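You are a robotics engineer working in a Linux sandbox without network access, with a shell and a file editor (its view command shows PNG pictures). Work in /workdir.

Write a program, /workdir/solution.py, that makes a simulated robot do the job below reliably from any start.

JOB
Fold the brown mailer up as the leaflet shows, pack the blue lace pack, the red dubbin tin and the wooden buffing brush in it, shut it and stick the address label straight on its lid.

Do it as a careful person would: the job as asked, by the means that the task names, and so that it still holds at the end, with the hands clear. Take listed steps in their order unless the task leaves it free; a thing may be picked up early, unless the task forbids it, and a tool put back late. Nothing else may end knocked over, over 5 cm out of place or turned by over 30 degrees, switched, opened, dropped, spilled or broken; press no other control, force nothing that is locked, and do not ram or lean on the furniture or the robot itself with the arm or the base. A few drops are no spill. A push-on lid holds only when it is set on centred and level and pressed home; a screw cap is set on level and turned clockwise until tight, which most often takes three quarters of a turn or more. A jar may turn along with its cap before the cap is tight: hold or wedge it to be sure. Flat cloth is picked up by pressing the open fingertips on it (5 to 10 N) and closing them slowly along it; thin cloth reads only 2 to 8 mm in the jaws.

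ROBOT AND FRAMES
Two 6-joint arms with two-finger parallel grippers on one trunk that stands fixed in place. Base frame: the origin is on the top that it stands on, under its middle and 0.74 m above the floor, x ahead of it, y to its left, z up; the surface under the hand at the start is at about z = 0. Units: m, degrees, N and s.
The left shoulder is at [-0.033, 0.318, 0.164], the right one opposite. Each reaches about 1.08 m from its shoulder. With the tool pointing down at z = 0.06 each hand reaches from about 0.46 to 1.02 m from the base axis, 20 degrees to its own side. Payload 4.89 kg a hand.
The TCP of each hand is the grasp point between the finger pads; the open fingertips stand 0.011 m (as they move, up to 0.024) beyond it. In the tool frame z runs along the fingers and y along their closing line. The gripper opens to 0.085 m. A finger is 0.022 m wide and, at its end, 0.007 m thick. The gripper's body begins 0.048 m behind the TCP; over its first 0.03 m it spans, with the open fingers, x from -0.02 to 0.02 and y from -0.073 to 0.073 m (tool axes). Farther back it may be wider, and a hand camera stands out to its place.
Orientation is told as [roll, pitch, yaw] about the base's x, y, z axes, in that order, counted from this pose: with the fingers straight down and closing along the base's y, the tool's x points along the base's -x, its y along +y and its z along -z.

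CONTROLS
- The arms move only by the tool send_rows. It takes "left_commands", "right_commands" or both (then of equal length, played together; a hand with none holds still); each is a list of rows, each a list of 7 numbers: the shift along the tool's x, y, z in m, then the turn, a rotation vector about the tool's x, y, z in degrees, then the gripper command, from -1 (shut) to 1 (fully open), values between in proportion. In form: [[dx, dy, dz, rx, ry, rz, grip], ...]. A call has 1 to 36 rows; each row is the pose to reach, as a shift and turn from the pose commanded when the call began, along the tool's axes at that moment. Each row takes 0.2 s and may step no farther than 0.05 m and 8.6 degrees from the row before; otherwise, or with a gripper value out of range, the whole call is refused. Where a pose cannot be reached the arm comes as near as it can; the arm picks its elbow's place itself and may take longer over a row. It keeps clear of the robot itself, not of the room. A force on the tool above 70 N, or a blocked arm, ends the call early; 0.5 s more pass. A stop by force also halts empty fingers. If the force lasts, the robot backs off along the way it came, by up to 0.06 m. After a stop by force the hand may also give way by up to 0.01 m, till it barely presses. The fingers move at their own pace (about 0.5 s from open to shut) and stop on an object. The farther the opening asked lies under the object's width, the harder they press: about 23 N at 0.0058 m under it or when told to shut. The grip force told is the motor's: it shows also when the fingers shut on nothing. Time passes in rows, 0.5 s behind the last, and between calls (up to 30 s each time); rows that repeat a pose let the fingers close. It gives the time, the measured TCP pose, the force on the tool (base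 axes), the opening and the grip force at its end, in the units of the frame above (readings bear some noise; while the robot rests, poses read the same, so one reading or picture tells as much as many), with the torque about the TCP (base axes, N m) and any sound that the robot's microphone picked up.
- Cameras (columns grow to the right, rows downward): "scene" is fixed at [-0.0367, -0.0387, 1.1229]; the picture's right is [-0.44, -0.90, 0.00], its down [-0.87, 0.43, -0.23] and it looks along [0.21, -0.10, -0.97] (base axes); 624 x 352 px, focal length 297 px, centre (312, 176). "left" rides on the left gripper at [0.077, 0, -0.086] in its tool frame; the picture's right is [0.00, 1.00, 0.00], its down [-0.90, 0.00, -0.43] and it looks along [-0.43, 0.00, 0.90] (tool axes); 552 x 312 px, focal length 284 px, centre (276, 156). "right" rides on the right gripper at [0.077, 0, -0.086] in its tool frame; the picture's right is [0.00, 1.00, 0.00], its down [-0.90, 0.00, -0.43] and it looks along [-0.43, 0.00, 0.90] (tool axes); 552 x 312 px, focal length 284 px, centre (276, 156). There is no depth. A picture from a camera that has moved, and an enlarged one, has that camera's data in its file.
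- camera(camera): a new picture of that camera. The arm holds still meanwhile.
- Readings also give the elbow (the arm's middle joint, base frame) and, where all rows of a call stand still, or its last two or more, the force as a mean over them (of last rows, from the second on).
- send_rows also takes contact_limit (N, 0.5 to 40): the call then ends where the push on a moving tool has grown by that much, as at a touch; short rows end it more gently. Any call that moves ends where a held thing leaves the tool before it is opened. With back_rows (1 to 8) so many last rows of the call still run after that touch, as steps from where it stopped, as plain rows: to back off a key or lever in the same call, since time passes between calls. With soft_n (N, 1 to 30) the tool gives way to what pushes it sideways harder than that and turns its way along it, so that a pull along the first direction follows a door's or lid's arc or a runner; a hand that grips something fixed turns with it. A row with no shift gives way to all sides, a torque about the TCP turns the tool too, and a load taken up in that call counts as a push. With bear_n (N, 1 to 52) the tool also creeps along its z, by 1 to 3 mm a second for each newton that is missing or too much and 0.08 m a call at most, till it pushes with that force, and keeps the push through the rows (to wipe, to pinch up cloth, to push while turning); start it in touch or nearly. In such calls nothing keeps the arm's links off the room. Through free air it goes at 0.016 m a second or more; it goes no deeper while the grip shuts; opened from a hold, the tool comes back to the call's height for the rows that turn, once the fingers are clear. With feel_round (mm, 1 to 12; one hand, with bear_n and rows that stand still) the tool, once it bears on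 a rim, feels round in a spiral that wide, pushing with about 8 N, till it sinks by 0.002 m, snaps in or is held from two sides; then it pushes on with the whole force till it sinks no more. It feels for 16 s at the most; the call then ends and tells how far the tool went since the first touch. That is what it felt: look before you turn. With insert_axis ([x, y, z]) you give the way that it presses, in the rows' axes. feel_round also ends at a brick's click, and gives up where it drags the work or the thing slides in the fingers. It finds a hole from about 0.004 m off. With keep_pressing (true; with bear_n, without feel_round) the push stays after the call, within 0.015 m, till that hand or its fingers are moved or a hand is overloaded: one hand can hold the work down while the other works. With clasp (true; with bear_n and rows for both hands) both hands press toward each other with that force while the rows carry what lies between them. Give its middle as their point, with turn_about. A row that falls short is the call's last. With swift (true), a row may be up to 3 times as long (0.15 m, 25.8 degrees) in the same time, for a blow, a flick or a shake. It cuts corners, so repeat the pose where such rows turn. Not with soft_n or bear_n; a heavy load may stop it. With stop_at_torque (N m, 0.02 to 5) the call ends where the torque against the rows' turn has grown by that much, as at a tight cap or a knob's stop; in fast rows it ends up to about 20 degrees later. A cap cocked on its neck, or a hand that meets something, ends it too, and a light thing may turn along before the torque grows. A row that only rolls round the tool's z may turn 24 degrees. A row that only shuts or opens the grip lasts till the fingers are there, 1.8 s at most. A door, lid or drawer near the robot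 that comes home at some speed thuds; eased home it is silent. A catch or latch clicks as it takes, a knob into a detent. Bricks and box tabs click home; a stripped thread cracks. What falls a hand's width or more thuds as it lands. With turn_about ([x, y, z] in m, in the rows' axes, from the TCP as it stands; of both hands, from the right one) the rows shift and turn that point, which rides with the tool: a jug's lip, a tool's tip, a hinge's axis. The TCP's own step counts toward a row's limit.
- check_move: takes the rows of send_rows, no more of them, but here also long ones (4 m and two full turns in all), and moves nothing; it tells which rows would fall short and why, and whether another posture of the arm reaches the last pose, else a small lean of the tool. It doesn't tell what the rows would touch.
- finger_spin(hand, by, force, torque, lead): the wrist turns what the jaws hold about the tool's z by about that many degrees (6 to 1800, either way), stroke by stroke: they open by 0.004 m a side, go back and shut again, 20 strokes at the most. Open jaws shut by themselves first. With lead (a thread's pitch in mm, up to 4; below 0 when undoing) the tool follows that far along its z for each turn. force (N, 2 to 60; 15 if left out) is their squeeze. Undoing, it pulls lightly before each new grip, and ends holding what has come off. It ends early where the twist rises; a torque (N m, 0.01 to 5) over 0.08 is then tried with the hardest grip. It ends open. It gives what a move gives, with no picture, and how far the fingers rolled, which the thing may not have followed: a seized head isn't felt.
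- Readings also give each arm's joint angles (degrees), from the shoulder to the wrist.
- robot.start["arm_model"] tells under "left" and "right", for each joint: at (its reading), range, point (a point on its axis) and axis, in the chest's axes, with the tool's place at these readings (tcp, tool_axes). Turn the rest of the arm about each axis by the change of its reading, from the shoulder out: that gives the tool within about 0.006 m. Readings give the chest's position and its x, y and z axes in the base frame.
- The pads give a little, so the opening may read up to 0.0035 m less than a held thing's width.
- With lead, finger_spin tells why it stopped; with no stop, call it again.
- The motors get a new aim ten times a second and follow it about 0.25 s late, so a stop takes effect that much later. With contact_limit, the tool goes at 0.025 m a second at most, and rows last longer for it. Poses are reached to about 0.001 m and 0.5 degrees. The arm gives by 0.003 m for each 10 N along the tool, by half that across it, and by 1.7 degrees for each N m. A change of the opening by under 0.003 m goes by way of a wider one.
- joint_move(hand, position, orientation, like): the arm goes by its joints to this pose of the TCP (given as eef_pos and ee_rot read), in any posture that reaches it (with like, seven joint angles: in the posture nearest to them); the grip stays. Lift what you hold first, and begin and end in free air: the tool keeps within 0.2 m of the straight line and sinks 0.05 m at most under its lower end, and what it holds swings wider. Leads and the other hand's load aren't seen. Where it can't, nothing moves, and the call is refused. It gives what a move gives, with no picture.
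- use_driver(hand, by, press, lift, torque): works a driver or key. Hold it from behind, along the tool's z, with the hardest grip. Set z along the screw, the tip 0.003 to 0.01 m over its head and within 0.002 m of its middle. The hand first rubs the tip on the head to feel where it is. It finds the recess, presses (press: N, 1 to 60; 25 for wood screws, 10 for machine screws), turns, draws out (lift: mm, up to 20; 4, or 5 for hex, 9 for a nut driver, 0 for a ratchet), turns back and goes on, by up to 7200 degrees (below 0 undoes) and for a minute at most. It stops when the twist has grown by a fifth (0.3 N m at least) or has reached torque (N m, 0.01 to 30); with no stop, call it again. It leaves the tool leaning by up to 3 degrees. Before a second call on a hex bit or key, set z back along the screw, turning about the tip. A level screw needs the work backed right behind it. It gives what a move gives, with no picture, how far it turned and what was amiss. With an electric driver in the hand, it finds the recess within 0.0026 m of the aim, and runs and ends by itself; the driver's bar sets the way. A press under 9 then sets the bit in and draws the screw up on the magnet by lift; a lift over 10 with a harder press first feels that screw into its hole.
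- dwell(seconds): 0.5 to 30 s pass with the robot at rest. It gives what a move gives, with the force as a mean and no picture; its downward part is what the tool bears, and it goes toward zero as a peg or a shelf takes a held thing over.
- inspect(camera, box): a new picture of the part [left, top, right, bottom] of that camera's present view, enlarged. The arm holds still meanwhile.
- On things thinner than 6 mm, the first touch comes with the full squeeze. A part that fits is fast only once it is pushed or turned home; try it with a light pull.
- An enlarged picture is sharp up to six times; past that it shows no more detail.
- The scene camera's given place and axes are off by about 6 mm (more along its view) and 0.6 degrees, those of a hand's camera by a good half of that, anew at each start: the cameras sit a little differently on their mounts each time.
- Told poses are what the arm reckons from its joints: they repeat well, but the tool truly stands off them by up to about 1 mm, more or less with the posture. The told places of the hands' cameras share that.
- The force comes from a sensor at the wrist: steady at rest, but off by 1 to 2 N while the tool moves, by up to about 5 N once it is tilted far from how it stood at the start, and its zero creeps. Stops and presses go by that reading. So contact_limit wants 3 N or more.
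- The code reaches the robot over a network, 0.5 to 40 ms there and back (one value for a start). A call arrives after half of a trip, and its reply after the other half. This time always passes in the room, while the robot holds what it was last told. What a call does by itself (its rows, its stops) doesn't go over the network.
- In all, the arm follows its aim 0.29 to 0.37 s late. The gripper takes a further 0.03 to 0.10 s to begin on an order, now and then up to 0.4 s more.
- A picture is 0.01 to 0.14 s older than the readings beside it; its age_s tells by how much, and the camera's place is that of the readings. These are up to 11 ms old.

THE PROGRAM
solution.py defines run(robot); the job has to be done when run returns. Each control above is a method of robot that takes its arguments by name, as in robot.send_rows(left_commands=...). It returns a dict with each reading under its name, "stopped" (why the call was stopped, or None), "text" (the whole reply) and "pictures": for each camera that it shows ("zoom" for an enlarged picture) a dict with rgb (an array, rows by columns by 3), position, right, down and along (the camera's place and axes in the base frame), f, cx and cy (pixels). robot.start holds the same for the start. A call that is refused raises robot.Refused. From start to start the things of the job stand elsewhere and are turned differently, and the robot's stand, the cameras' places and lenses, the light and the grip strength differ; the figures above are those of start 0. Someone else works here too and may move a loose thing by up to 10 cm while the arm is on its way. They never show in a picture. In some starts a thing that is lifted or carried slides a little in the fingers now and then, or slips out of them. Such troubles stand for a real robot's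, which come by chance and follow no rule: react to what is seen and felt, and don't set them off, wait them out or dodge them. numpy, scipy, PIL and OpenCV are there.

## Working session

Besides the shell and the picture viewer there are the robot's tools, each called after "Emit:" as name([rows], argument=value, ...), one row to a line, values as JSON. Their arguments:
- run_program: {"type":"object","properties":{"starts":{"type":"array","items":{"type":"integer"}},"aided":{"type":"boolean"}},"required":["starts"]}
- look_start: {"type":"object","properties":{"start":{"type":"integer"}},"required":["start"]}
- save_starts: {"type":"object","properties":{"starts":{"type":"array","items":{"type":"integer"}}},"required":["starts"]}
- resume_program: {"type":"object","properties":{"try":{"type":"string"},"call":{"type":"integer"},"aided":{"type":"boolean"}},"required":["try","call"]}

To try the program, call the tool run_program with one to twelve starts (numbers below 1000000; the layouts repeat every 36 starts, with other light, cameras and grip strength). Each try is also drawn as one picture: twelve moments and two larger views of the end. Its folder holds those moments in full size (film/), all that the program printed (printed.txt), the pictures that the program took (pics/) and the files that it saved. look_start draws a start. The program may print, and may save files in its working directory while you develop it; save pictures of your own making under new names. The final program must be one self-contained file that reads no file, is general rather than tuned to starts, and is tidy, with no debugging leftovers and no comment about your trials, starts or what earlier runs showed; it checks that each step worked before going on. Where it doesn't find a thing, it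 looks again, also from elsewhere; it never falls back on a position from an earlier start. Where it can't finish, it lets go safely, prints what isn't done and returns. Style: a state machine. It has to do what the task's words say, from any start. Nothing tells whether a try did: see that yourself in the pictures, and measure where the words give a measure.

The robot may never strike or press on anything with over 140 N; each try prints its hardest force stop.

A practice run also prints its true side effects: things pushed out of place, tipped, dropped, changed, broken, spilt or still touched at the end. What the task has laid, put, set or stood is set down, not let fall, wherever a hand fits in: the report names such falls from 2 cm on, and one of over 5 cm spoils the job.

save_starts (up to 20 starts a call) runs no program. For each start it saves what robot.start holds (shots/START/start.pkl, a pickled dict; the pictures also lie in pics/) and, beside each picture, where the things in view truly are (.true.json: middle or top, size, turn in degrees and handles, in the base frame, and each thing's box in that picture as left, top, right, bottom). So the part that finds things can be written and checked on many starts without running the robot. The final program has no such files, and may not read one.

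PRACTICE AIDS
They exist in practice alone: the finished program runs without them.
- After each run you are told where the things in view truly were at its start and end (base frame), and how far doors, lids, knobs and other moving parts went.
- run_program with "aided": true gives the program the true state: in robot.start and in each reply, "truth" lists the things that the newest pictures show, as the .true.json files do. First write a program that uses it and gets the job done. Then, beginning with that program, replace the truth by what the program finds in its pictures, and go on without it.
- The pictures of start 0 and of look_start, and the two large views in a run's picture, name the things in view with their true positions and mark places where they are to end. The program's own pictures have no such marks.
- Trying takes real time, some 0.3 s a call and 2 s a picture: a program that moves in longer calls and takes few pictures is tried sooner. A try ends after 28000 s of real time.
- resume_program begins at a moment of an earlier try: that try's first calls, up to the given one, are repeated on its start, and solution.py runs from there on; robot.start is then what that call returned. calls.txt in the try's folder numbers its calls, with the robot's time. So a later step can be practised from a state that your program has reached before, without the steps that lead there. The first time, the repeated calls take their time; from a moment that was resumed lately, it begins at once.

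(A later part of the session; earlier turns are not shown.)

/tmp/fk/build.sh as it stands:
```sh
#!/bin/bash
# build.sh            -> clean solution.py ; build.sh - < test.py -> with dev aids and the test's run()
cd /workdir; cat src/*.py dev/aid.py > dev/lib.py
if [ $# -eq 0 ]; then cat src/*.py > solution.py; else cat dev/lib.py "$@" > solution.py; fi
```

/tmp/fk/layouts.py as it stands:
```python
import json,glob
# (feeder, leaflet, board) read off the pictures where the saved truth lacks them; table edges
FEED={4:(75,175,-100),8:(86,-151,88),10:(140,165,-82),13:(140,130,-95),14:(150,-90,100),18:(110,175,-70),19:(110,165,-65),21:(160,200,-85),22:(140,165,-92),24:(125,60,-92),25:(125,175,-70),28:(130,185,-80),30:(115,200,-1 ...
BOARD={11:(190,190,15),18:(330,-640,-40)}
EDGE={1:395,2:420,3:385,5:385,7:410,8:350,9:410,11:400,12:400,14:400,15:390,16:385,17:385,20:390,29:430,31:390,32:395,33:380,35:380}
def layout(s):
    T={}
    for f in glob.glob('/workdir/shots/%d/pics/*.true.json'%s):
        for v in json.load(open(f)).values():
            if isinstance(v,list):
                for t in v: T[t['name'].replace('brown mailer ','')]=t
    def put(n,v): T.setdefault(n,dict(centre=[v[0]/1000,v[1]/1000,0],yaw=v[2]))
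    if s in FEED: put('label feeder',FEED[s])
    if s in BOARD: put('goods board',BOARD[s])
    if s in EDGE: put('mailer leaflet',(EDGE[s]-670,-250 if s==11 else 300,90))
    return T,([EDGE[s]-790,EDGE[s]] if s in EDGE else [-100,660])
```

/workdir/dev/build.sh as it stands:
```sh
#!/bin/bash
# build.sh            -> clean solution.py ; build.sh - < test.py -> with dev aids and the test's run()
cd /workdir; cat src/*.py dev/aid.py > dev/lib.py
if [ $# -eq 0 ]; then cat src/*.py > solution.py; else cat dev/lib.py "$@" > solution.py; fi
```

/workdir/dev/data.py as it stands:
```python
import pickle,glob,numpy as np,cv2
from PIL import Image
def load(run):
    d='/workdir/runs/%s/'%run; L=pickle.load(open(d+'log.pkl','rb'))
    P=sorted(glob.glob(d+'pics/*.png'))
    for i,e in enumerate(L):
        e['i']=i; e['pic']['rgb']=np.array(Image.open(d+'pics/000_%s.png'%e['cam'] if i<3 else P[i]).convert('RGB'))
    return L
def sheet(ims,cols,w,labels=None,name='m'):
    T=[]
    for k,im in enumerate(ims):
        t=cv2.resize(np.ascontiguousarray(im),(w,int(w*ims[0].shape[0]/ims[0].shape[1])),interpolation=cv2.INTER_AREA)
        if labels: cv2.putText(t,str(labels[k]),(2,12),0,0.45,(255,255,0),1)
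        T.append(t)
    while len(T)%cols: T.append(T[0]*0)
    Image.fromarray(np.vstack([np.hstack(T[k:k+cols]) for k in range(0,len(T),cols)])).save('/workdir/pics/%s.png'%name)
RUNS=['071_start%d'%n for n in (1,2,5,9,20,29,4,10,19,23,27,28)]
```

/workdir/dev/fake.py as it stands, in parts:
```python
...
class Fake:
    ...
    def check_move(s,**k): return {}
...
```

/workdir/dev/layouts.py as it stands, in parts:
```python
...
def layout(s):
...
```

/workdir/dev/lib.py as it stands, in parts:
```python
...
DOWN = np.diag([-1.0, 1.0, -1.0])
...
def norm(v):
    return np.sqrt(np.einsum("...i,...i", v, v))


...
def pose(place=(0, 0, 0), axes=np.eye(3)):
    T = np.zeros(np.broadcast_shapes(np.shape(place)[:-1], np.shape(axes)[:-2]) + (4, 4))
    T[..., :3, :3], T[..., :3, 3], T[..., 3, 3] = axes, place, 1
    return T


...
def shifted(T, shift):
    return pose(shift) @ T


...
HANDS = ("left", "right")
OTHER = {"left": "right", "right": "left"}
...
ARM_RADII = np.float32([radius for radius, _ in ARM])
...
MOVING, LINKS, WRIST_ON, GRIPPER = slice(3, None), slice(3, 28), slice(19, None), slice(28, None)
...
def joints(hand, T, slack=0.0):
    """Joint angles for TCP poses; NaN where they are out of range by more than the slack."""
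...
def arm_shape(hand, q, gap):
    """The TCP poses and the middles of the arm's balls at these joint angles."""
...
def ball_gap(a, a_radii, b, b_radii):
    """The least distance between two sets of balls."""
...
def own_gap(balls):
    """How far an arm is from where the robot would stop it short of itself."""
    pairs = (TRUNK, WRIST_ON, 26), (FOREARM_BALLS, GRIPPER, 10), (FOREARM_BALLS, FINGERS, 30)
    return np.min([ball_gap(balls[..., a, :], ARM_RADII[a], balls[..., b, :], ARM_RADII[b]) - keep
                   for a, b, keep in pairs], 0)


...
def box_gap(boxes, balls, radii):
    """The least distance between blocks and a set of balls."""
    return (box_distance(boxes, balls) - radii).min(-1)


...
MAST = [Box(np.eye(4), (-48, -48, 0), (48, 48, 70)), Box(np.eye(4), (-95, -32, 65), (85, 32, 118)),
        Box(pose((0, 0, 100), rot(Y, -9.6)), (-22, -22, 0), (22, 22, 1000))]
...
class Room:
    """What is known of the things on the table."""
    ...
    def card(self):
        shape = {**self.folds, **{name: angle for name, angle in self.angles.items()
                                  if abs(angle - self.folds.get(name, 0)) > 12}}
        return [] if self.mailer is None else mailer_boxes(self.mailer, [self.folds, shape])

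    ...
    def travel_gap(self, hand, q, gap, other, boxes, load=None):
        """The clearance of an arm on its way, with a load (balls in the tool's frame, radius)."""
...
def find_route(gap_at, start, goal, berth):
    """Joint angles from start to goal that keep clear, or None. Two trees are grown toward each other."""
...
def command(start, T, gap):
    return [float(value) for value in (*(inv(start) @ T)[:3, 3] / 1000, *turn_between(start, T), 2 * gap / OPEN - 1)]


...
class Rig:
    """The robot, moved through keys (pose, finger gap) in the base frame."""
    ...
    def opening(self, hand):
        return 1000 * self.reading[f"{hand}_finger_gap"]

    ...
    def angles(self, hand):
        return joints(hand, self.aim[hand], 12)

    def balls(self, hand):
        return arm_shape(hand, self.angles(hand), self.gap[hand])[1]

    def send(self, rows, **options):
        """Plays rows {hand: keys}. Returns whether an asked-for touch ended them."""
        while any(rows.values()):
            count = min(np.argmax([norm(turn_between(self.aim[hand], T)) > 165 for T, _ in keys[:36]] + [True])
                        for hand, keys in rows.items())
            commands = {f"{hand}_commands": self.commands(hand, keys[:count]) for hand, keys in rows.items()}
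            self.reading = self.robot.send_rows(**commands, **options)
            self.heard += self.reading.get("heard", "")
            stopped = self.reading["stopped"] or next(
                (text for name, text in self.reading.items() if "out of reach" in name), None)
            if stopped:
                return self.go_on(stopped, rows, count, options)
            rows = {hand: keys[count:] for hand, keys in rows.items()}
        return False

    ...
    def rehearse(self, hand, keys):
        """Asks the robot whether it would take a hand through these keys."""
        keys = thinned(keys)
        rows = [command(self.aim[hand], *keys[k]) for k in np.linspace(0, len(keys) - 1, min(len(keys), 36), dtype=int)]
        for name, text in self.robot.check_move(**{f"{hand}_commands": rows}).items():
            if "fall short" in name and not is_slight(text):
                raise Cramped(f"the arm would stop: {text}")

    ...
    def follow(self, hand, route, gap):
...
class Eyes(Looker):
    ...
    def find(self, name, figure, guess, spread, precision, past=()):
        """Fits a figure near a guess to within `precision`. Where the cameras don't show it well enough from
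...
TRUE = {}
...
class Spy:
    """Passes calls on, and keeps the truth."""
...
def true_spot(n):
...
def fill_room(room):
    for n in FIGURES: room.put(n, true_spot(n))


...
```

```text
truly, at the end (base frame, m): address label middle [0.33, 0.086, 0.078], turned -87.0 degrees; brown mailer lid middle [0.325, 0.1, 0.076], turned to 91.8 degrees (shut 90.0, open 0.0); brown mailer right wall top middle [0.329, 0.0, 0.079], turned to 89.8 degrees (shut 90.0, open 0.0); brown mailer left wall top middle [0.318, 0.2, 0.079], turned to 84.7 degrees (shut 90.0, open 0.0); brown mailer right lid wing middle [0.331, 0.009, 0.047], turned to 90.5 degrees (shut 90.0, open 0.0); brown mailer back wall middle [0.382, 0.104, 0.04], turned to 90.5 degrees (shut 90.0, open 0.0); brown mailer tuck flap middle [0.268, 0.097, 0.039], turned to 87.9 degrees (shut 90.0, open 0.0); brown mailer front wall middle [0.264, 0.097, 0.04], turned to 89.2 degrees (shut 90.0, open 0.0); brown mailer right inner wall middle [0.329, 0.004, 0.041], turned to 89.7 degrees (shut 90.0, open 0.0); brown mailer right outer wall middle [0.329, -0.003, 0.04], turned to 89.6 degrees (shut 90.0, open 0.0); brown mailer left lid wing middle [0.321, 0.192, 0.047], turned to 90.3 degrees (shut 90.0, open 0.0); brown mailer left inner wall middle [0.319, 0.197, 0.041], turned to 94.8 degrees (shut 90.0, open 0.0); brown mailer left outer wall middle [0.318, 0.204, 0.04], turned to 89.7 degrees (shut 90.0, open 0.0); brown mailer right front ear middle [0.245, -0.013, 0.038], turned to -69.7 degrees (shut 90.0, open 0.0); label feeder middle [0.106, 0.149, 0.038], turned -89.0 degrees; mailer leaflet middle [0.55, -0.202, 0.133], turned -94.0 degrees
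truly, parts that move: brown mailer left lid wing turns from 90 (shut) to 0 (open) degrees: 0 at the start, 0 to 156.6 on the way, 90.3 at the end; brown mailer left back ear turns from 90 (shut) to 0 (open) degrees: 0 at the start, -41.4 to 90 on the way, 89.5 at the end; brown mailer tuck flap turns from 90 (shut) to 0 (open) degrees: -0 at the start, -0 to 115.2 on the way, 87.9 at the end; brown mailer lid turns from 90 (shut) to 0 (open) degrees: -0 at the start, -7.4 to 91.8 on the way, 91.8 at the end; brown mailer left inner wall turns from 90 (shut) to 0 (open) degrees: 0 at the start, -0.2 to 117.4 on the way, 94.8 at the end; brown mailer left wall top turns from 90 (shut) to 0 (open) degrees: 0 at the start, -0.8 to 87.4 on the way, 84.7 at the end; brown mailer left outer wall turns from 90 (shut) to 0 (open) degrees: -0 at the start, -0 to 90.3 on the way, 89.7 at the end; brown mailer back wall turns from 90 (shut) to 0 (open) degrees: -0 at the start, -0 to 151.9 on the way, 90.5 at the end
drag: the mailer has moved
drag: the mailer has moved
The parcel is packed, shut and labelled.
t996 calls 515 pics 183 cpu 244

start 23: the program crashed; ended at 61 s after 26 calls; force stops 0; side effects: none; picture: runs/081_start23/film.png
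truly, at the start (base frame, m): brown mailer middle [0.07, -0.22, 0.002], turned -87.0 degrees; blue lace pack middle [0.324, -0.642, 0.018], turned -27.0 degrees; brown mailer inside top [0.074, -0.22, 0.003], turned -87.0 degrees; red dubbin tin middle [0.364, -0.561, 0.018], turned -31.0 degrees; wooden buffing brush middle [0.395, -0.476, 0.019], turned -20.0 degrees; address label middle [0.133, 0.189, 0.075], turned -122.0 degrees; mailer leaflet middle [0.549, -0.17, 0.133], turned -83.0 degrees; brown mailer tuck flap middle [0.356, -0.205, 0.002], turned to -0.0 degrees (shut 90.0, open 0.0); brown mailer left lid wing middle [0.257, -0.089, 0.002], turned to 0.0 degrees (shut 90.0, open 0.0); brown mailer lid middle [0.263, -0.21, 0.002], turned to -0.0 degrees (shut 90.0, open 0.0); goods board middle [0.359, -0.559, 0.005], turned -23.0 degrees; brown mailer left back ear middle [0.16, -0.089, 0.002], turned to 0.0 degrees (shut 90.0, open 0.0); label feeder middle [0.164, 0.169, 0.038], turned -122.0 degrees
truly, at the end (base frame, m): brown mailer middle [0.07, -0.22, 0.002], turned -87.0 degrees; blue lace pack middle [0.324, -0.642, 0.018], turned -27.0 degrees; brown mailer inside top [0.074, -0.22, 0.003], turned -87.0 degrees; red dubbin tin middle [0.364, -0.561, 0.018], turned -31.0 degrees; wooden buffing brush middle [0.395, -0.476, 0.019], turned -20.0 degrees; address label middle [0.133, 0.189, 0.075], turned -122.0 degrees; brown mailer back wall middle [0.168, -0.215, 0.002], turned to -0.0 degrees (shut 90.0, open 0.0); brown mailer lid middle [0.263, -0.21, 0.002], turned to -0.0 degrees (shut 90.0, open 0.0); brown mailer right back ear middle [0.173, -0.341, 0.002], turned to 0.0 degrees (shut 90.0, open 0.0); brown mailer right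 lid wing middle [0.269, -0.33, 0.002], turned to 0.0 degrees (shut 90.0, open 0.0); brown mailer left back ear middle [0.16, -0.089, 0.002], turned to 0.0 degrees (shut 90.0, open 0.0); brown mailer left lid wing middle [0.257, -0.089, 0.002], turned to 0.0 degrees (shut 90.0, open 0.0); brown mailer right outer wall middle [0.078, -0.362, 0.002], turned to -0.0 degrees (shut 90.0, open 0.0); brown mailer tuck flap middle [0.356, -0.205, 0.002], turned to -0.0 degrees (shut 90.0, open 0.0); brown mailer left outer wall middle [0.063, -0.078, 0.002], turned to -0.0 degrees (shut 90.0, open 0.0); brown mailer front wall middle [-0.027, -0.225, 0.002], turned to 0.0 degrees (shut 90.0, open 0.0)
truly, parts that move: brown mailer tuck flap turns from 90 (shut) to 0 (open) degrees: -0 at the start, -0 to -0 on the way, -0 at the end; brown mailer left lid wing turns from 90 (shut) to 0 (open) degrees: 0 at the start, 0 to 0 on the way, 0 at the end; brown mailer lid turns from 90 (shut) to 0 (open) degrees: -0 at the start, -0 to -0 on the way, -0 at the end; brown mailer left back ear turns from 90 (shut) to 0 (open) degrees: 0 at the start, 0 to 0 on the way, 0 at the end; brown mailer left inner wall turns from 90 (shut) to 0 (open) degrees: 0 at the start, 0 to 0 on the way, 0 at the end; brown mailer left wall top turns from 90 (shut) to 0 (open) degrees: 0 at the start, 0 to 0 on the way, 0 at the end; brown mailer left outer wall turns from 90 (shut) to 0 (open) degrees: -0 at the start, -0 to -0 on the way, -0 at the end; brown mailer back wall turns from 90 (shut) to 0 (open) degrees: -0 at the start, -0 to -0 on the way, -0 at the end
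survey: the arm stopped: row 7 (row 7: the arm would meet the other arm; short by 0.014 m and 8.0 degrees)
Traceback (most recent call last):
  File "solution.py", line 2652, in run
    j.run()
    ~~~~~^^
  File "solution.py", line 2159, in run
    state = state()
  File "solution.py", line 2607, in wrapper
    return state()
  File "solution.py", line 2222, in survey
    self.eyes.survey()
    ~~~~~~~~~~~~~~~~^^
  File "solution.py", line 1940, in survey
    self.find_bounds(views, taken)
    ~~~~~~~~~~~~~~~~^^^^^^^^^^^^^^
  File "solution.py", line 1969, in find_bounds
    lens.balance([view for view in views if view.lens is lens])
    ~~~~~~~~~~~~^^^^^^^^^^^^^^^^^^^^^^^^^^^^^^^^^^^^^^^^^^^^^^^
  File "solution.py", line 1529, in balance
    logs = np.vstack([sample(view.logs, view.pixels(points)[0][None])[0][view.sees(points)] for view in views])
ValueError: need at least one array to concatenate
```

```bash
cd /workdir; cat /tmp/survey1.txt | cut -c1-420; for n in 0 2 18; do echo == $n; cut -c1-260 runs/081_start$n/trace.txt | grep -v "recover !!"; done
```

```text
0: l_85,-155,-71 r@47,-169,-71 FRr454 r>187,-69,-131 LIr206 r>247,-69,-131 BAr50 r>307,-9,-119 SIl245 r>407,291,73 SIl645 r>407,331,-83 SIr245 PIr296 PIr260 PIr0 WIl0 r>387,171,49 WIl0 SHl0 l@374,156,49 PEl353 SMl0 sim 574 cpu 132
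1: FRl482 r>266,126,-55 LIl24 BAl190 l>306,66,-55 SIr245 l>306,126,-127 SIl245 PIl215 PIl0 PIl0 WIl40 r>306,146,29 WIl0 SHl149 PEr64 SMl0 sim 445 cpu 55
2: r_270,227,103 FRl36 r>270,107,-53 LIl24 BAl90 SIr329 r>290,107,-125 SIl245 PIl213 PIl0 PIl0 r>310,107,-89 WIl0 WIr0 SHl40 PEl229 SMl0 sim 470 cpu 74
3: r_271,304,105 r@290,309,105 FRl407 r>310,169,-27 LIl244 l>290,189,-63 BAl98 r>310,169,-63 SIr249 r>310,169,-123 SIl245 PIl219 PIl0 PIl0 r>310,169,-99 WIl0 r>330,169,33 WIl0 SHl0 PEl64 SMl0 sim 507 cpu 73
4: l_42,-168,-68 FRr401 r>302,-168,88 LIr253 r_302,-88,88 BAr50 l>402,332,-92 SIl245 r>362,212,76 SIl645 r>382,272,-92 SIr245 r>382,272,-68 PIr223 PIr0 PIr0 WIl48 r>382,252,52 WIl0 SHl0 PEl279 SMl0 sim 553 cpu 118
5: r_255,401,73?? r@201,400,53?? l@211,375,43?? r_278,352,45?? r_337,380,49?? FRr198?? l>337,460,169?? LIr156?? FAIL there is no room for the hands plan/plan_step sim 152 cpu 40
6: l_213,-290,127 r@199,-313,117 r@297,-349,77 l_286,-250,83 FRr151 r>346,-230,71 LIr192 r_366,-150,71 BAr50 r>406,450,-73 SIl245 r>366,490,-73 SIr396 r>426,410,-49 PIr219 PIr226 PIr0 WIl0?? r>366,350,-85?? WIr0?? r>446,390,-121?? SHl0?? FAIL there is no room for the hands plan/plan_step sim 521 cpu 364
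7: r@279,360,107 r_274,243,101 FRl125 r>274,143,-55 LIl24 BAl190 l>294,123,-55 SIr245 r>294,143,-127 SIl245 PIl209 PIl0 PIl0 r>314,143,-91 WIl0 WIr0 SHl86 PEl110 SMl0 sim 471 cpu 61
8: r_194,279,-176 r_243,221,-171 r@237,196,-161 r_271,93,-161 r_268,76,-161 FRl333 r>268,136,-161 LIr49 r>268,176,-173 BAr50 l>268,156,-125 SIl306 r>248,76,-53 SIr291 r>248,76,-101 PIl199 PIl0 PIl56 WIl0 r>268,96,-89 WIr0 SHl82 PEl118 SMl0 sim 533 cpu 75
9: r_188,221,2 r_313,235,4 FRr36 r>273,115,-56 LIr24 BAl90 SIr245 l>313,135,-116 SIl245 PIl207 PIl0 PIl0 WIl0 r>313,155,28 WIl0 SHl73 PEr64 SMl0 sim 448 cpu 58
10: r@140,-181,-102 l_98,-150,-101 r@96,-112,-71 l_34,-171,-73 FRr540 r>314,-151,95 LIr198 r>354,-151,83 BAr50 l>354,9,83 r>434,389,-73 SIl245 r>374,249,71 SIl645 r>394,349,-85 SIr245 PIr217 r>414,329,-73 PIr0 PIr96 WIl0 l>594,309,-169 WIr11 SHl75 PEl229 SMl0 sim 612 cpu 154
11: l@161,-204,124 l_195,-182,128 FRl386 r>275,-142,-124 LIr24 BAr190 r>295,-102,-136 SIl245 r>295,-102,-52 SIr245 PIr238 r>315,-102,-88 PIr0 PIl0 WIr0 WIl0 SHr40 PEr64 SMl0 sim 468 cpu 44
12: l@226,411,120 r_236,362,117 l@249,385,127 r_332,404,130 FRl290 r>312,204,-14 LIl419 l>292,224,-62 BAl98 l>312,164,-50 SIr245 l>312,184,-122 SIl245 PIl230 PIl0 PIl0 r>312,204,-98 WIl0 r>332,204,46 WIl0 SHl0 PEl64 SMl0 sim 522 cpu 68
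13: l@153,-188,-137 r_195,-193,-141 FRr376 r>335,-173,87 LIr160 r>355,-113,75 BAr50 r>355,-133,-117 SIl245 r>395,-373,-93 SIr331 PIr250 PIr26 PIr26 r>355,-313,-93?? WIl0?? r>355,-293,-105?? WIr4?? r>335,-193,-93?? SHr0?? FAIL there is no room for the hands plan/plan_step sim 458 cpu 297
14: r@277,343,84 r_320,228,86 r_280,182,89 FRl52 r>280,142,-55 LIl24 BAl190 l>280,122,-55 SIr245 r>280,122,-127 SIl245 PIl235 PIl0 PIl74 r>300,102,-91 WIl0 WIr0 SHl40 r@300,82,-91 PEl117 SMl0 sim 496 cpu 69
15: l@261,398,98 l@235,404,108 r_283,287,105 FRl298 r>303,187,-27 LIl353 l>283,187,-63 BAl172 r>323,187,-51 SIr245 r>303,187,-123 SIl331 PIl221 PIl9 PIl9 r>303,207,-87 WIr0 l>283,167,165 WIr0 l>263,167,165 SHl0 PEl110 SMl0 sim 527 cpu 80
16: r_293,272,123 FRl61 r>273,132,-57 LIl24 BAl190 l>313,92,-57 SIr245 r>313,112,-117 SIl245 PIl219 PIl0 PIl133 WIl0 r>313,132,-81 WIr0 SHl66 PEl113 SMl0 sim 468 cpu 51
17: l@330,337,103 l@304,342,113 FRl401 r>284,142,-43 LIl66 r>284,122,-55 BAl90 SIr290 l>284,142,-127 SIl245 PIl200 PIl0 PIl0 r>304,142,-91 WIl0 r>304,122,-91 WIr1 SHl140 PEl141 SMl1 sim 524 cpu 53
18: l@57,-211,-99 l_7,-228,-98 l@-4,-178,-58 FRr449 r>316,-118,98 LIr282 BAr85 l>396,302,-94 SIl245 r>356,202,74 SIl645 r>356,282,-82 SIr250 PIr211 PIr286 PIr0 WIl0 r>376,182,74 WIl0 SHr0 PEl460 SMl0 sim 576 cpu 119
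19: l_74,-269,-111 l@48,-274,-101 l@45,-236,-71 l_22,-168,-66 FRr332 r>302,-168,90 LIr407 r_302,-108,90 BAr150 r>282,72,90 l>402,312,-90 SIl245 r>382,192,78 SIl645 r>362,252,-90 SIr245 r>362,232,-78 PIr304 PIr36 PIr0 WIl0?? r>282,32,-90?? WIr5?? SHl117?? FAIL there is no room for the hands plan/plan_step sim 548 cpu 262
20: r_283,288,99 FRl399 r>263,108,-57 LIr24 BAl90 r>283,88,-57 SIr252 l>283,128,-129 SIl245 PIl218 PIl0 PIl0 WIl40 r>303,108,3 WIl0 SHr0 PEr64 SMl0 sim 452 cpu 52
21: l_29,-192,-91 r@25,-167,-71 l@37,-149,-61 FRr394 FAIL there is no room for the hands plan/plan_step sim 81 cpu 41
22: l_85,-255,-112 l@59,-260,-102 r@56,-222,-72 l_39,-168,-68 FRr365 r>339,-188,88 LIr141 r_339,-128,88 BAr50 l>399,332,-92 SIl245 r>359,212,76 SIl645 r>379,292,-92 SIr245 r>379,292,-68 PIr218 PIr0 PIr0 r>319,72,-92 WIl0 WIr0 SHl40 l@318,52,-92 PEl232 SMl0 sim 612 cpu 120
23: l@68,-207,-77 l@49,-212,-77 l_39,-170,-74 FRr577 r>319,-130,94 LIr276 r>339,-90,94 BAr50 l>319,10,82 r>379,190,70 SIl645 r>399,350,-86 SIl245 r>379,350,-86 SIr245 r>399,330,-74 PIr211 PIr67 PIr0 WIl0 r>399,290,70 WIl0 SHl0 PEl458 SMl0 sim 592 cpu 110
24: r@280,-354,86 l_298,-229,89 FRr171 r>338,-169,89 LIr152 BAr202 FAIL there is no room for the hands plan/plan_step sim 124 cpu 67
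25: l_134,-321,-31 l@110,-312,-11 r@71,-260,19 l@62,-181,49 l_94,-144,52 FRl177 r>294,-164,88 LIr230 r_314,-104,88 BAr50 l>414,296,-92 SIl245 r>414,236,88 SIl645 r>354,256,-92 SIr245 r>354,256,-68 PIr206 PIr0 PIr0 r>294,36,-92 WIl0 WIr37 l>354,36,-164 SHl0 PEl224 SMl0 sim 614 cpu 123
26: FAIL there is no room for the hands plan/plan_step sim 0 cpu 8
27: l_249,-272,130 r@302,-270,110 l_308,-218,109 FRl206 r>368,-178,85 LIr124 BAr355 l>408,442,-71 SIl245 r>388,462,-71 SIr245 r>428,402,-47 PIr219 PIr113 PIr0 WIl0 r>388,142,73 WIl0 SHr0 PEl451 SMl0 sim 545 cpu 138
28: FRl232 r>344,-195,84 LIr124 r_344,-135,84 BAr50 r>304,5,-120 SIl245 r>384,-275,-84 SIr442 r>364,-255,-84 PIr232 PIr0 PIr96 WIr44 l>304,-155,132 WIr0 SHr0 PEl189 SMl0 sim 487 cpu 80
== 0
#0 t0 survey table -90,-920,720,1075 walls -1000,-945,745,1100 ['10,935', '235,945'] l(1,1,0) b(1,1,0) f(3,1,0) lp(0,1,0) dt(0,-1,-27) bb(-0,-1,0) @134,-193,-74 p19 c14
#40 t91 plan @134,-193,-74 p0 c58
#40 t91 drag l_ to 86,-155,-71 p2 c0
#49 t133 plan @92,-164,-70 p3 c10
#52 t133 drag l_ to 85,-197,-68 p1 c0
#60 t153 plan @86,-190,-68 p2 c10
#62 t153 drag l_ to 47,-166,-65 p1 c0
#69 t173 plan @51,-171,-64 p3 c10
#72 t173 drag l_ to 37,-164,-63 p2 c0
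#80 t189 plan @39,-166,-63 p3 c0
#83 t189 front_wall r !!Cramped: the arm stopped: row 1 (row 1: the arm would meet the robot's body; short by 0.001 m and 5.0 degrees) [move/send/go_on/move/send] p4 c0
#99 t211 recover p0 c0
#103 t217 verify !!Trouble: the step 'front wall' did not work [] p4 c1
#109 t223 recover p0 c0
#109 t223 plan @41,-166,-64 p2 c74
#111 t223 front_wall r !!Cramped: the arm stopped: row 1 (row 1: the arm would meet the robot's body; short by 0.001 m and 5.0 degrees) [move/send/go_on/move/send] p4 c0
#126 t270 recover ERR(0,-2,1) p0 c0
#130 t275 verify !!Trouble: the step 'front wall' did not work [] p4 c1
#136 t282 recover p0 c0
#136 t282 plan @44,-164,-64 p2 c68
#138 t282 drag l_ to 129,-218,-60 !!Cramped: the arm stopped: row 1 (row 1: the arm would meet the robot's body; short by 0.02 m and 0.0 degrees) [move/send/go_on/move/send] p1 c0
#147 t329 recover ERR(-74,-33,-5) p0 c0
#152 t335 plan @110,-211,-59 p4 c65
#157 t337 drag r@ to 136,-247,-49 p2 c0
#165 t379 plan @139,-246,-49 p3 c7
   #174 stop: stopped in row 2 (left hand): the held thing left the tool; the commanded pose is now the 
#168 t379 drag l@ to 63,-311,-49 !!Trouble: the fingers do not bear where they should [feel/press] p1 c0
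#177 t401 recover p0 c0
#179 t404 finish p0 c0
== 2
#0 t0 survey table -420,-975,390,1010 walls -445,-1000,1000,1035 ['15,-850', '265,-845'] l(-1,-3,-1) b(-0,1,0) f(1,-2,1) lp(-1,2,3) dt(1,-1,-10) bb(-0,0,0) @262,282,99 p19 c13
#40 t88 plan @262,283,99 p0 c39
#40 t88 drag r_ to 270,226,103 p2 c0
#48 t128 plan @268,236,105 p3 c0
   #68 stop: stopped in row 3 (left hand): the held thing left the tool; the commanded pose is now the 
#51 t128 front_wall l ERR(-1,-2,-1) p4 c1
#71 t165 verify fw=84 rfe=-12 lfe=-12/-2 p3 c0
#74 t165 plan @267,237,106 p0 c2
#74 t165 drag r> to 267,97,-50 p1 c0
#82 t187 plan @269,96,-50 p3 c0
#85 t187 lift_lid l p4 c0
#109 t232 verify bw=42 p3 c0
#112 t232 plan @272,100,-49 p0 c0
   #125 stop: stopped in row 3 (right hand): the held thing left the tool; the commanded pose is now the
#112 t232 back_wall l p3 c0
#127 t266 verify fw=67 bw=87 rbe=-25 lbe=-56/-24 p4 c1
#132 t268 plan @271,101,-50 p2 c0
   #152 stop: stopped in row 3 (right hand): the held thing left the tool; the commanded pose is now the
   #154 stop: stopped in row 2 (right hand): the held thing left the tool; the commanded pose is now the
   #156 heard click, click
#134 t268 side r p4 c1
#163 t329 verify fw=90 rfe=90 rbe=90 row=90 rwt=84/90 riw=96/90 lbe=-22 p3 c0
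#166 t329 plan @273,100,-49 p0 c2
#166 t329 drag l> to 293,100,-121 p2 c0
#175 t344 plan @293,101,-122 p3 c0
   #196 stop: stopped in row 3 (left hand): the force on the tool passed its limit at 70 N (the readings
#178 t344 side l !!Trouble: the arm stopped: stopped in row 3 (left hand): the force on the tool passed its limit at 70 N (the readings ar [play/move/send/go_on] p4 c1
#196 t385 recover p0 c0
#205 t397 verify !!Trouble: the step 'side' did not work [] lfe=87/41 lbe=85/33 low=57/50 liw=51 p5 c2
#212 t403 recover p0 c0
#212 t403 plan @295,101,-122 p2 c3
   #234 stop: stopped in row 7 (left hand): the force on the tool passed its limit at 80 N (the readings
#214 t403 side l !!Trouble: the arm stopped: stopped in row 7 (left hand): the force on the tool passed its limit at 80 N (the readings ar [latch/nudge/move/send/go_on] ERR(-20,-1,2) p4 c0
#234 t448 recover ERR(-18,-1,-0) p0 c0
#243 t460 verify !!Trouble: the step 'side' did not work [] lfe=80/41 low=16 lwt=95/77 liw=6/23 p5 c2
#250 t466 recover p0 c0
#250 t466 plan @287,84,-122 p2 c3
   #263 stop: stopped in row 7 (left hand): the force on the tool passed its limit at 82 N (the readings
#252 t466 side l !!Trouble: the arm stopped: stopped in row 7 (left hand): the force on the tool passed its limit at 82 N (the readings ar [play/move/send/go_on] ERR(2,-28,24) p4 c0
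#263 t487 recover ERR(12,-19,19) p0 c0
#271 t498 verify !!Trouble: the step 'side' did not work [] ERR(2,3,1) bw=83/77 l=-4 lfe=88/66 low=-13 lwt=64/111 liw=-20/71 p5 c2
#278 t504 recover ERR(2,3,1) p0 c0
#278 t504 finish ERR(2,3,1) p0 c0
== 18
#0 t0 survey table -145,-970,665,1020 walls -1000,-995,690,1045 ['-45,885', '180,895'] l(-1,2,-0) b(-1,0,0) f(-1,-0,0) lp(0,0,-2) dt(-0,0,-31) bb(-1,0,-1) @111,-203,-119 p19 c16
#37 t81 plan @111,-203,-119 p0 c60
#37 t81 drag l@ to 59,-211,-99 p2 c0
#45 t124 plan @60,-209,-99 p3 c10
#48 t124 drag l_ to -7,-232,-97 p1 c2
#56 t149 plan @12,-230,-96 p2 c10
#58 t149 drag l@ to 6,-192,-66 p1 c1
#67 t183 plan @3,-188,-67 p2 c0
#69 t183 front_wall r !!Cramped: the arm stopped: row 1 (row 1: the arm would meet the other arm; short by 0.013 m and 0.0 degrees) [move/send/go_on/move/send] ERR(-1,-4,1) p4 c0
#122 t252 finish r ERR(-1,-4,1) p0 c0
```

```bash
cd /workdir/dev; cat >> data.py <<'EOF'
def replies(run):
    f=open('/workdir/runs/%s/replies.pkl'%run,'rb'); L=[]
    while True:
        try: L.append(pickle.load(f))
        except EOFError: return L
def at(r,h):
    from lib import Rotation,DOWN,pose
    return pose(1000*np.array(r[h+'_eef_pos']),Rotation.from_euler('xyz',r[h+'_ee_rot'],degrees=True).as_matrix()@DOWN)
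EOF
cat > stops.py <<'EOF'
from lib import *
from data import *
import sys
for run in sys.argv[1:]:
    seen=set()
    for i,r in enumerate(replies(run)):
        for k,v in r.items():
            if 'out of reach' in k or 'fall short' in k:
                if 'left_eef_pos' not in r: print(run,i,k[:5],'check',v[:150]); continue
                if v in seen: continue
                seen.add(v); h=k.split()[0]
                Q={a:joints(a,at(r,a),20) for a in HANDS}; B={a:arm_shape(a,Q[a],1000*r[a+'_finger_gap'])[1] for a in HANDS}
                o=B[OTHER[h]] if 'other' in v else B[h]
                D=norm(B[h][:,None]-o)-ARM_RADII[:,None]-ARM_RADII
                if 'other' not in v:
                    M=np.ones_like(D,bool); M[19:,:10]=False; M[28:,13:20]=False; D[M]=999
                a,b=np.unravel_index(D.argmin(),D.shape)
                print(run,i,h,v[v.find(':')+15:],'gap %.0f'%D.min(),a,b,'mast %.0f'%box_gap(MAST,B[h],ARM_RADII),Q[h].round(),Q[OTHER[h]].round())
EOF
python stops.py 081_start{0,1,2,3,4,7,8,9,18,21,22,23}
```

```text
081_start0 98 right  meet the robot's body; short by 0.002 m and 3.0 degrees) gap 34 19 2 mast 101 [  97.  -13.  159.  154.   93. -108.] [ 68.  30. 108. 139. 108. -85.]
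081_start0 99 right  meet the robot's body; short by 0.001 m and 5.0 degrees) gap 34 19 2 mast 101 [  96.  -13.  159.  154.   93. -108.] [ 68.  30. 108. 139. 108. -85.]
081_start0 146 left  meet the robot's body; short by 0.008 m and 0.0 degrees) gap 123 28 19 mast 59 [ 80.  38.  88. 126.  90. 106.] [100. -21. 106.  85.  90. -56.]
081_start0 147 left  meet the robot's body; short by 0.02 m and 0.0 degrees) gap 123 28 19 mast 59 [ 80.  38.  88. 126.  90. 106.] [100. -21. 106.  85.  90. -56.]
081_start2 268 right  take that pose from this posture; short by 0.0 m and 3.0 degrees) gap 119 28 19 mast 74 [ 59.  16. 116. 132.  87.   6.] [-14.   4. 123.  96. 122. -55.]
081_start7 34 right  meet the other arm; short by 0.037 m and 4.0 degrees) gap 14 26 22 mast 115 [  73.   27.   76.  109.   77. -120.] [-11. -34. 135.  86.  87. 169.]
081_start8 59 right  meet the robot's body; short by 0.004 m and 0.0 degrees) gap 123 28 19 mast 66 [ 83.  37.  89. 127.  90.  83.] [-80. -21. 106.  85.  90.   4.]
081_start18 86 right  meet the other arm; short by 0.005 m and 0.0 degrees) gap 11 19 24 mast 58 [  87.  -20.  149.  129.   90. -115.] [ 72.  32. 103. 137. 108. -85.]
081_start18 87 right  meet the other arm; short by 0.013 m and 0.0 degrees) gap 11 19 24 mast 58 [  87.  -20.  149.  129.   90. -115.] [ 72.  32. 103. 137. 108. -85.]
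081_start18 89 left  meet the other arm; short by 0.01 m and 0.0 degrees) gap 12 24 19 mast 65 [ 72.  32. 104. 137. 108. -85.] [  87.  -20.  149.  129.   90. -115.]
081_start18 90 left  meet the other arm; short by 0.023 m and 0.0 degrees) gap 12 24 19 mast 65 [ 72.  32. 104. 137. 108. -85.] [  87.  -19.  149.  129.   90. -115.]
081_start18 92 left  meet the other arm; short by 0.011 m and 0.0 degrees) gap 12 24 19 mast 65 [ 72.  32. 104. 137. 108. -85.] [  87.  -19.  149.  129.   90. -115.]
081_start21 23 left  meet the other arm; short by 0.037 m and 3.0 degrees) gap 18 23 25 mast 110 [ 67.   6.  93. 111.  91. 148.] [  71.  -25.  109.   71.   98. -149.]
081_start23 26 left  meet the other arm; short by 0.014 m and 8.0 degrees) gap 23 22 19 mast 73 [69. 35. 59. 75. 87.  6.] [  71.  -25.  109.   71.   98. -150.]
```

```bash
cd /workdir; cat /tmp/survey1.txt | tail -7 | cut -c1-330; cat > dev/t_probe.py <<'EOF'
import sys, pickle
sys.path.insert(0, '/workdir/dev')
from layouts import layout
def run(robot):
    R = Spy(robot); x = true_spot('mailer')[0]; n = 1 if abs(x - 246) < 3 else 2 if abs(x - 262) < 3 else 3
    T, (table, walls) = layout(n); TRUE.update(T); room = Room(); room.table, room.walls = table, walls; fill_room(room)
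    rig = Rig(R, room); rng = np.random.default_rng(n); out = open('probe.pkl', 'wb'); t0 = time.time()
    h = 'left' if n == 1 else 'right'; o = OTHER[h]
    def raw(b, ob): return ball_gap(b, ARM_RADII, ob, ARM_RADII)
    def mast(b): return box_gap(MAST, b[..., MOVING, :], ARM_RADII[MOVING])
    def go(a, q):
        gap = lambda q: np.minimum(room.travel_gap(a, q, 85., rig.balls(OTHER[a]), room.card()), mast(arm_shape(a, q, 85.)[1]) - 40)
        route = find_route(gap, rig.angles(a), q, 35)
        if route is not None: rig.follow(a, route, float(rng.choice([0, 85])))
    def draw(k): return rng.uniform([-20, -55, 25, -20, 25, -165], [150, 75, 158, 195, 155, 165], (k, 6))
    for a in HANDS: go(a, np.array([-50, -21, 106, 85, 90, 0.]))
    while time.time() - t0 < 400:
        if n < 3:
            q = draw(3000); T, b = arm_shape(o, q, 85.)
            ok = (room.travel_gap(o, q, 85., rig.balls(h), room.card()) > 50) & (mast(b) > 90) & (T[:, 2, 2] < -0.3) & (np.abs(T[:, 1, 3]) < 350) & (T[:, 0, 3] < 550)
            try: go(o, q[ok][0])
            except Trouble as e: print(e)
        ob = arm_shape(o, joints(o, rig.at(o), 12), rig.opening(o))[1]
        def free(q):
            b = arm_shape(h, q, 85.)[1]
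            return np.minimum(np.minimum(raw(b, ob) - 30, own_gap(b) - 8), mast(b) - 70)
        for _ in range(10):
            q = draw(3000); T, b = arm_shape(h, q, 85.); f = free(q)
            kind = 'other' if n < 3 else rng.choice(['mast', 'own'])
            near = raw(b, ob) - 30 if n < 3 else mast(b) - 70 if kind == 'mast' else own_gap(b) - 8
            ok = np.flatnonzero((f > 15) & (near < 40) & (T[:, 2, 2] < -0.1) & (T[:, 2, 3] > 0))
            route = find_route(free, rig.angles(h), q[ok[0]], 15) if len(ok) else None
            if route is None: continue
            T, b = T[ok[0]], b[ok[0]]; P = list(arm_shape(h, route[np.linspace(0, len(route) - 1, 15, dtype=int)[1:]], 85.)[0])
            D = rng.normal(size=(60, 3)); D /= norm(D)[:, None]
            bb = arm_shape(h, joints(h, shifted(T, 35 * D)), 85.)[1]
            score = np.nan_to_num(raw(bb, ob) if n < 3 else mast(bb) if kind == 'mast' else own_gap(bb), nan=1e3)
            for d in D[np.argsort(score)[:20:2]]: P += [shifted(T, 110 * d), T]
            try: r = robot.check_move(**{h + '_commands': [command(rig.aim[h], p, rig.gap[h]) for p in P]})
            except robot.Refused as e: r = dict(text='refused %s' % e)
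            pickle.dump(dict(h=h, P=np.array(P), other=rig.at(o), gaps={a: rig.opening(a) for a in HANDS}, r={k: v for k, v in r.items() if k != 'truth'}), out); out.flush()
EOF
dev/build.sh dev/t_probe.py
```

```text
24: r@280,-354,86 l_298,-229,89 FRr171 r>338,-169,89 LIr152 BAr202 FAIL there is no room for the hands plan/plan_step sim 124 cpu 67
25: l_134,-321,-31 l@110,-312,-11 r@71,-260,19 l@62,-181,49 l_94,-144,52 FRl177 r>294,-164,88 LIr230 r_314,-104,88 BAr50 l>414,296,-92 SIl245 r>414,236,88 SIl645 r>354,256,-92 SIr245 r>354,256,-68 PIr206 PIr0 PIr0 r>294,36,-92 WIl0 WIr37 l>354,36,-164 SHl0 PEl224 SMl0 sim 614 cpu 123
26: FAIL there is no room for the hands plan/plan_step sim 0 cpu 8
27: l_249,-272,130 r@302,-270,110 l_308,-218,109 FRl206 r>368,-178,85 LIr124 BAr355 l>408,442,-71 SIl245 r>388,462,-71 SIr245 r>428,402,-47 PIr219 PIr113 PIr0 WIl0 r>388,142,73 WIl0 SHr0 PEl451 SMl0 sim 545 cpu 138
28: FRl232 r>344,-195,84 LIr124 r_344,-135,84 BAr50 r>304,5,-120 SIl245 r>384,-275,-84 SIr442 r>364,-255,-84 PIr232 PIr0 PIr96 WIr44 l>304,-155,132 WIr0 SHr0 PEl189 SMl0 sim 487 cpu 80
29: r@341,380,112 l@315,380,122 FRl380 r>315,200,-22 LIl353 l>295,240,-58 BAl206 l>315,200,-58 SIr277 l>295,200,-118 SIl391 PIl218 r>315,200,-118 PIl0 PIl0 r>315,220,-82 WIr0 l>295,200,146 WIr0 SHl100 PEl180 l@283,184,146 SMl0 sim 528 cpu 53
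30: l_31,-165,-67?? FRr323?? FAIL there is no room for the hands plan/plan_step sim 43 cpu 27
```

Emit:
run_program(starts=[1,2,3], aided=true)

```text
start 1: the program ran to its end; ended at 126 s after 225 calls; force stops 0; side effects: none; picture: runs/082_start1/film.png
truly, at the start (base frame, m): brown mailer middle [0.246, 0.246, 0.002], turned 89.0 degrees; blue lace pack middle [0.102, 0.734, 0.018], turned -110.0 degrees; brown mailer inside top [0.242, 0.246, 0.003], turned 89.0 degrees; red dubbin tin middle [0.187, 0.704, 0.018], turned -114.0 degrees; wooden buffing brush middle [0.275, 0.684, 0.019], turned -103.0 degrees; address label middle [0.214, -0.086, 0.075], turned 124.0 degrees; brown mailer left front ear middle [0.34, 0.118, 0.002], turned to -0.0 degrees (shut 90.0, open 0.0); brown mailer left inner wall middle [0.242, 0.021, 0.002], turned to 0.0 degrees (shut 90.0, open 0.0); goods board middle [0.188, 0.709, 0.005], turned -106.0 degrees; brown mailer left wall top middle [0.243, 0.062, 0.002], turned to 0.0 degrees (shut 90.0, open 0.0); brown mailer left outer wall middle [0.244, 0.104, 0.002], turned to -0.0 degrees (shut 90.0, open 0.0); brown mailer front wall middle [0.344, 0.244, 0.002], turned to 0.0 degrees (shut 90.0, open 0.0); label feeder middle [0.184, -0.106, 0.038], turned 124.0 degrees; brown mailer left back ear middle [0.148, 0.121, 0.002], turned to 0.0 degrees (shut 90.0, open 0.0); brown mailer right front ear middle [0.345, 0.371, 0.002], turned to -0.0 degrees (shut 90.0, open 0.0); brown mailer right inner wall middle [0.25, 0.471, 0.002], turned to 0.0 degrees (shut 90.0, open 0.0)
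truly, at the end (base frame, m): brown mailer middle [0.246, 0.246, 0.002], turned 89.0 degrees; blue lace pack middle [0.102, 0.734, 0.018], turned -110.0 degrees; brown mailer inside top [0.242, 0.246, 0.003], turned 89.0 degrees; red dubbin tin middle [0.187, 0.704, 0.018], turned -114.0 degrees; wooden buffing brush middle [0.275, 0.684, 0.019], turned -103.0 degrees; address label middle [0.214, -0.086, 0.075], turned 124.0 degrees; brown mailer right inner wall middle [0.25, 0.471, 0.002], turned to 0.0 degrees (shut 90.0, open 0.0); brown mailer right wall top middle [0.25, 0.43, 0.002], turned to 0.0 degrees (shut 90.0, open 0.0); goods board middle [0.188, 0.709, 0.005], turned -106.0 degrees; brown mailer right front ear middle [0.345, 0.371, 0.002], turned to -0.0 degrees (shut 90.0, open 0.0); brown mailer right outer wall middle [0.249, 0.388, 0.002], turned to -0.0 degrees (shut 90.0, open 0.0)
truly, parts that move: brown mailer left front ear turns from 90 (shut) to 0 (open) degrees: -0 at the start, -0 to -0 on the way, -0 at the end; brown mailer left inner wall turns from 90 (shut) to 0 (open) degrees: 0 at the start, 0 to 0 on the way, 0 at the end; brown mailer left wall top turns from 90 (shut) to 0 (open) degrees: 0 at the start, 0 to 0 on the way, 0 at the end; brown mailer left outer wall turns from 90 (shut) to 0 (open) degrees: -0 at the start, -0 to -0 on the way, -0 at the end; brown mailer front wall turns from 90 (shut) to 0 (open) degrees: 0 at the start, 0 to 0 on the way, 0 at the end; brown mailer left back ear turns from 90 (shut) to 0 (open) degrees: 0 at the start, 0 to 0 on the way, 0 at the end; brown mailer right front ear turns from 90 (shut) to 0 (open) degrees: -0 at the start, -0 to -0 on the way, -0 at the end; brown mailer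 right inner wall turns from 90 (shut) to 0 (open) degrees: 0 at the start, 0 to 0 on the way, 0 at the end

start 2: the program ran to its end; ended at 144 s after 217 calls; force stops 0; side effects: none; picture: runs/082_start2/film.png
truly, at the start (base frame, m): brown mailer middle [0.262, 0.283, 0.002], turned 99.0 degrees; brown mailer inside top [0.258, 0.283, 0.003], turned 99.0 degrees; red dubbin tin middle [0.103, 0.708, 0.018], turned -82.0 degrees; wooden buffing brush middle [0.188, 0.738, 0.019], turned -71.0 degrees; address label middle [0.191, -0.104, 0.075], turned 98.0 degrees; brown mailer left inner wall middle [0.298, 0.061, 0.002], turned to 0.0 degrees (shut 90.0, open 0.0); brown mailer left wall top middle [0.291, 0.102, 0.002], turned to 0.0 degrees (shut 90.0, open 0.0); brown mailer left front ear middle [0.377, 0.174, 0.002], turned to -0.0 degrees (shut 90.0, open 0.0); brown mailer left outer wall middle [0.285, 0.143, 0.002], turned to -0.0 degrees (shut 90.0, open 0.0); goods board middle [0.102, 0.713, 0.005], turned -74.0 degrees; brown mailer left back ear middle [0.187, 0.143, 0.002], turned to 0.0 degrees (shut 90.0, open 0.0); label feeder middle [0.154, -0.109, 0.038], turned 98.0 degrees; brown mailer front wall middle [0.358, 0.299, 0.002], turned to 0.0 degrees (shut 90.0, open 0.0); brown mailer right inner wall middle [0.227, 0.506, 0.002], turned to 0.0 degrees (shut 90.0, open 0.0); brown mailer left lid wing middle [0.091, 0.134, 0.002], turned to 0.0 degrees (shut 90.0, open 0.0); brown mailer back wall middle [0.166, 0.268, 0.002], turned to -0.0 degrees (shut 90.0, open 0.0)
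truly, at the end (base frame, m): brown mailer middle [0.262, 0.283, 0.002], turned 99.0 degrees; blue lace pack middle [0.015, 0.688, 0.018], turned -78.0 degrees; brown mailer inside top [0.258, 0.283, 0.003], turned 99.0 degrees; red dubbin tin middle [0.103, 0.708, 0.018], turned -82.0 degrees; wooden buffing brush middle [0.188, 0.738, 0.019], turned -71.0 degrees; address label middle [0.191, -0.104, 0.075], turned 98.0 degrees; brown mailer lid middle [0.071, 0.253, 0.002], turned to -0.0 degrees (shut 90.0, open 0.0); brown mailer tuck flap middle [-0.02, 0.239, 0.002], turned to -0.0 degrees (shut 90.0, open 0.0); brown mailer back wall middle [0.166, 0.268, 0.002], turned to -0.0 degrees (shut 90.0, open 0.0); brown mailer left lid wing middle [0.091, 0.134, 0.002], turned to 0.0 degrees (shut 90.0, open 0.0); brown mailer right back ear middle [0.148, 0.393, 0.002], turned to 0.0 degrees (shut 90.0, open 0.0); mailer leaflet middle [-0.259, 0.252, 0.133], turned 80.0 degrees; brown mailer left back ear middle [0.187, 0.143, 0.002], turned to 0.0 degrees (shut 90.0, open 0.0); brown mailer right outer wall middle [0.24, 0.424, 0.002], turned to -0.0 degrees (shut 90.0, open 0.0); brown mailer right wall top middle [0.233, 0.465, 0.002], turned to 0.0 degrees (shut 90.0, open 0.0)
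truly, parts that move: brown mailer left inner wall turns from 90 (shut) to 0 (open) degrees: 0 at the start, 0 to 0 on the way, 0 at the end; brown mailer left wall top turns from 90 (shut) to 0 (open) degrees: 0 at the start, 0 to 0 on the way, 0 at the end; brown mailer left front ear turns from 90 (shut) to 0 (open) degrees: -0 at the start, -0 to -0 on the way, -0 at the end; brown mailer left outer wall turns from 90 (shut) to 0 (open) degrees: -0 at the start, -0 to -0 on the way, -0 at the end; brown mailer left back ear turns from 90 (shut) to 0 (open) degrees: 0 at the start, 0 to 0 on the way, 0 at the end; brown mailer front wall turns from 90 (shut) to 0 (open) degrees: 0 at the start, 0 to 0 on the way, 0 at the end; brown mailer right inner wall turns from 90 (shut) to 0 (open) degrees: 0 at the start, 0 to 0 on the way, 0 at the end; brown mailer left lid wing turns from 90 (shut) to 0 (open) degrees: 0 at the start, 0 to 0 on the way, 0 at the end

start 3: the program ran to its end; ended at 43 s after 502 calls; force stops 0; side effects: none; picture: runs/082_start3/film.png
truly, at the start (base frame, m): brown mailer middle [0.214, 0.37, 0.002], turned 104.0 degrees; blue lace pack middle [0.145, 0.87, 0.018], turned 130.0 degrees; brown mailer inside top [0.21, 0.369, 0.003], turned 104.0 degrees; red dubbin tin middle [0.077, 0.811, 0.018], turned 126.0 degrees; wooden buffing brush middle [0.016, 0.744, 0.019], turned 137.0 degrees; address label middle [0.2, -0.017, 0.075], turned 71.0 degrees; goods board middle [0.08, 0.807, 0.005], turned 134.0 degrees; brown mailer right inner wall middle [0.161, 0.588, 0.002], turned to 0.0 degrees (shut 90.0, open 0.0); brown mailer right wall top middle [0.171, 0.548, 0.002], turned to 0.0 degrees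 (shut 90.0, open 0.0); brown mailer right outer wall middle [0.18, 0.508, 0.002], turned to -0.0 degrees (shut 90.0, open 0.0); brown mailer left inner wall middle [0.266, 0.151, 0.002], turned to 0.0 degrees (shut 90.0, open 0.0); brown mailer right front ear middle [0.278, 0.515, 0.002], turned to -0.0 degrees (shut 90.0, open 0.0); label feeder middle [0.165, -0.005, 0.038], turned 71.0 degrees; brown mailer left wall top middle [0.257, 0.191, 0.002], turned to 0.0 degrees (shut 90.0, open 0.0); brown mailer right back ear middle [0.091, 0.47, 0.002], turned to 0.0 degrees (shut 90.0, open 0.0); brown mailer left front ear middle [0.337, 0.269, 0.002], turned to -0.0 degrees (shut 90.0, open 0.0)
truly, at the end (base frame, m): brown mailer middle [0.214, 0.37, 0.002], turned 104.0 degrees; blue lace pack middle [0.145, 0.87, 0.018], turned 130.0 degrees; brown mailer inside top [0.21, 0.369, 0.003], turned 104.0 degrees; red dubbin tin middle [0.077, 0.811, 0.018], turned 126.0 degrees; wooden buffing brush middle [0.016, 0.744, 0.019], turned 137.0 degrees; address label middle [0.2, -0.017, 0.075], turned 71.0 degrees; brown mailer right front ear middle [0.278, 0.515, 0.002], turned to -0.0 degrees (shut 90.0, open 0.0); brown mailer front wall middle [0.308, 0.392, 0.002], turned to 0.0 degrees (shut 90.0, open 0.0); brown mailer right wall top middle [0.171, 0.548, 0.002], turned to 0.0 degrees (shut 90.0, open 0.0); brown mailer right outer wall middle [0.18, 0.508, 0.002], turned to -0.0 degrees (shut 90.0, open 0.0); brown mailer right inner wall middle [0.161, 0.588, 0.002], turned to 0.0 degrees (shut 90.0, open 0.0)
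truly, parts that move: brown mailer right inner wall turns from 90 (shut) to 0 (open) degrees: 0 at the start, 0 to 0 on the way, 0 at the end; brown mailer right wall top turns from 90 (shut) to 0 (open) degrees: 0 at the start, 0 to 0 on the way, 0 at the end; brown mailer right outer wall turns from 90 (shut) to 0 (open) degrees: -0 at the start, -0 to -0 on the way, -0 at the end; brown mailer left inner wall turns from 90 (shut) to 0 (open) degrees: 0 at the start, 0 to 0 on the way, 0 at the end; brown mailer right front ear turns from 90 (shut) to 0 (open) degrees: -0 at the start, -0 to -0 on the way, -0 at the end; brown mailer left wall top turns from 90 (shut) to 0 (open) degrees: 0 at the start, 0 to 0 on the way, 0 at the end; brown mailer right back ear turns from 90 (shut) to 0 (open) degrees: 0 at the start, 0 to 0 on the way, 0 at the end; brown mailer left front ear turns from 90 (shut) to 0 (open) degrees: -0 at the start, -0 to -0 on the way, -0 at the end
```

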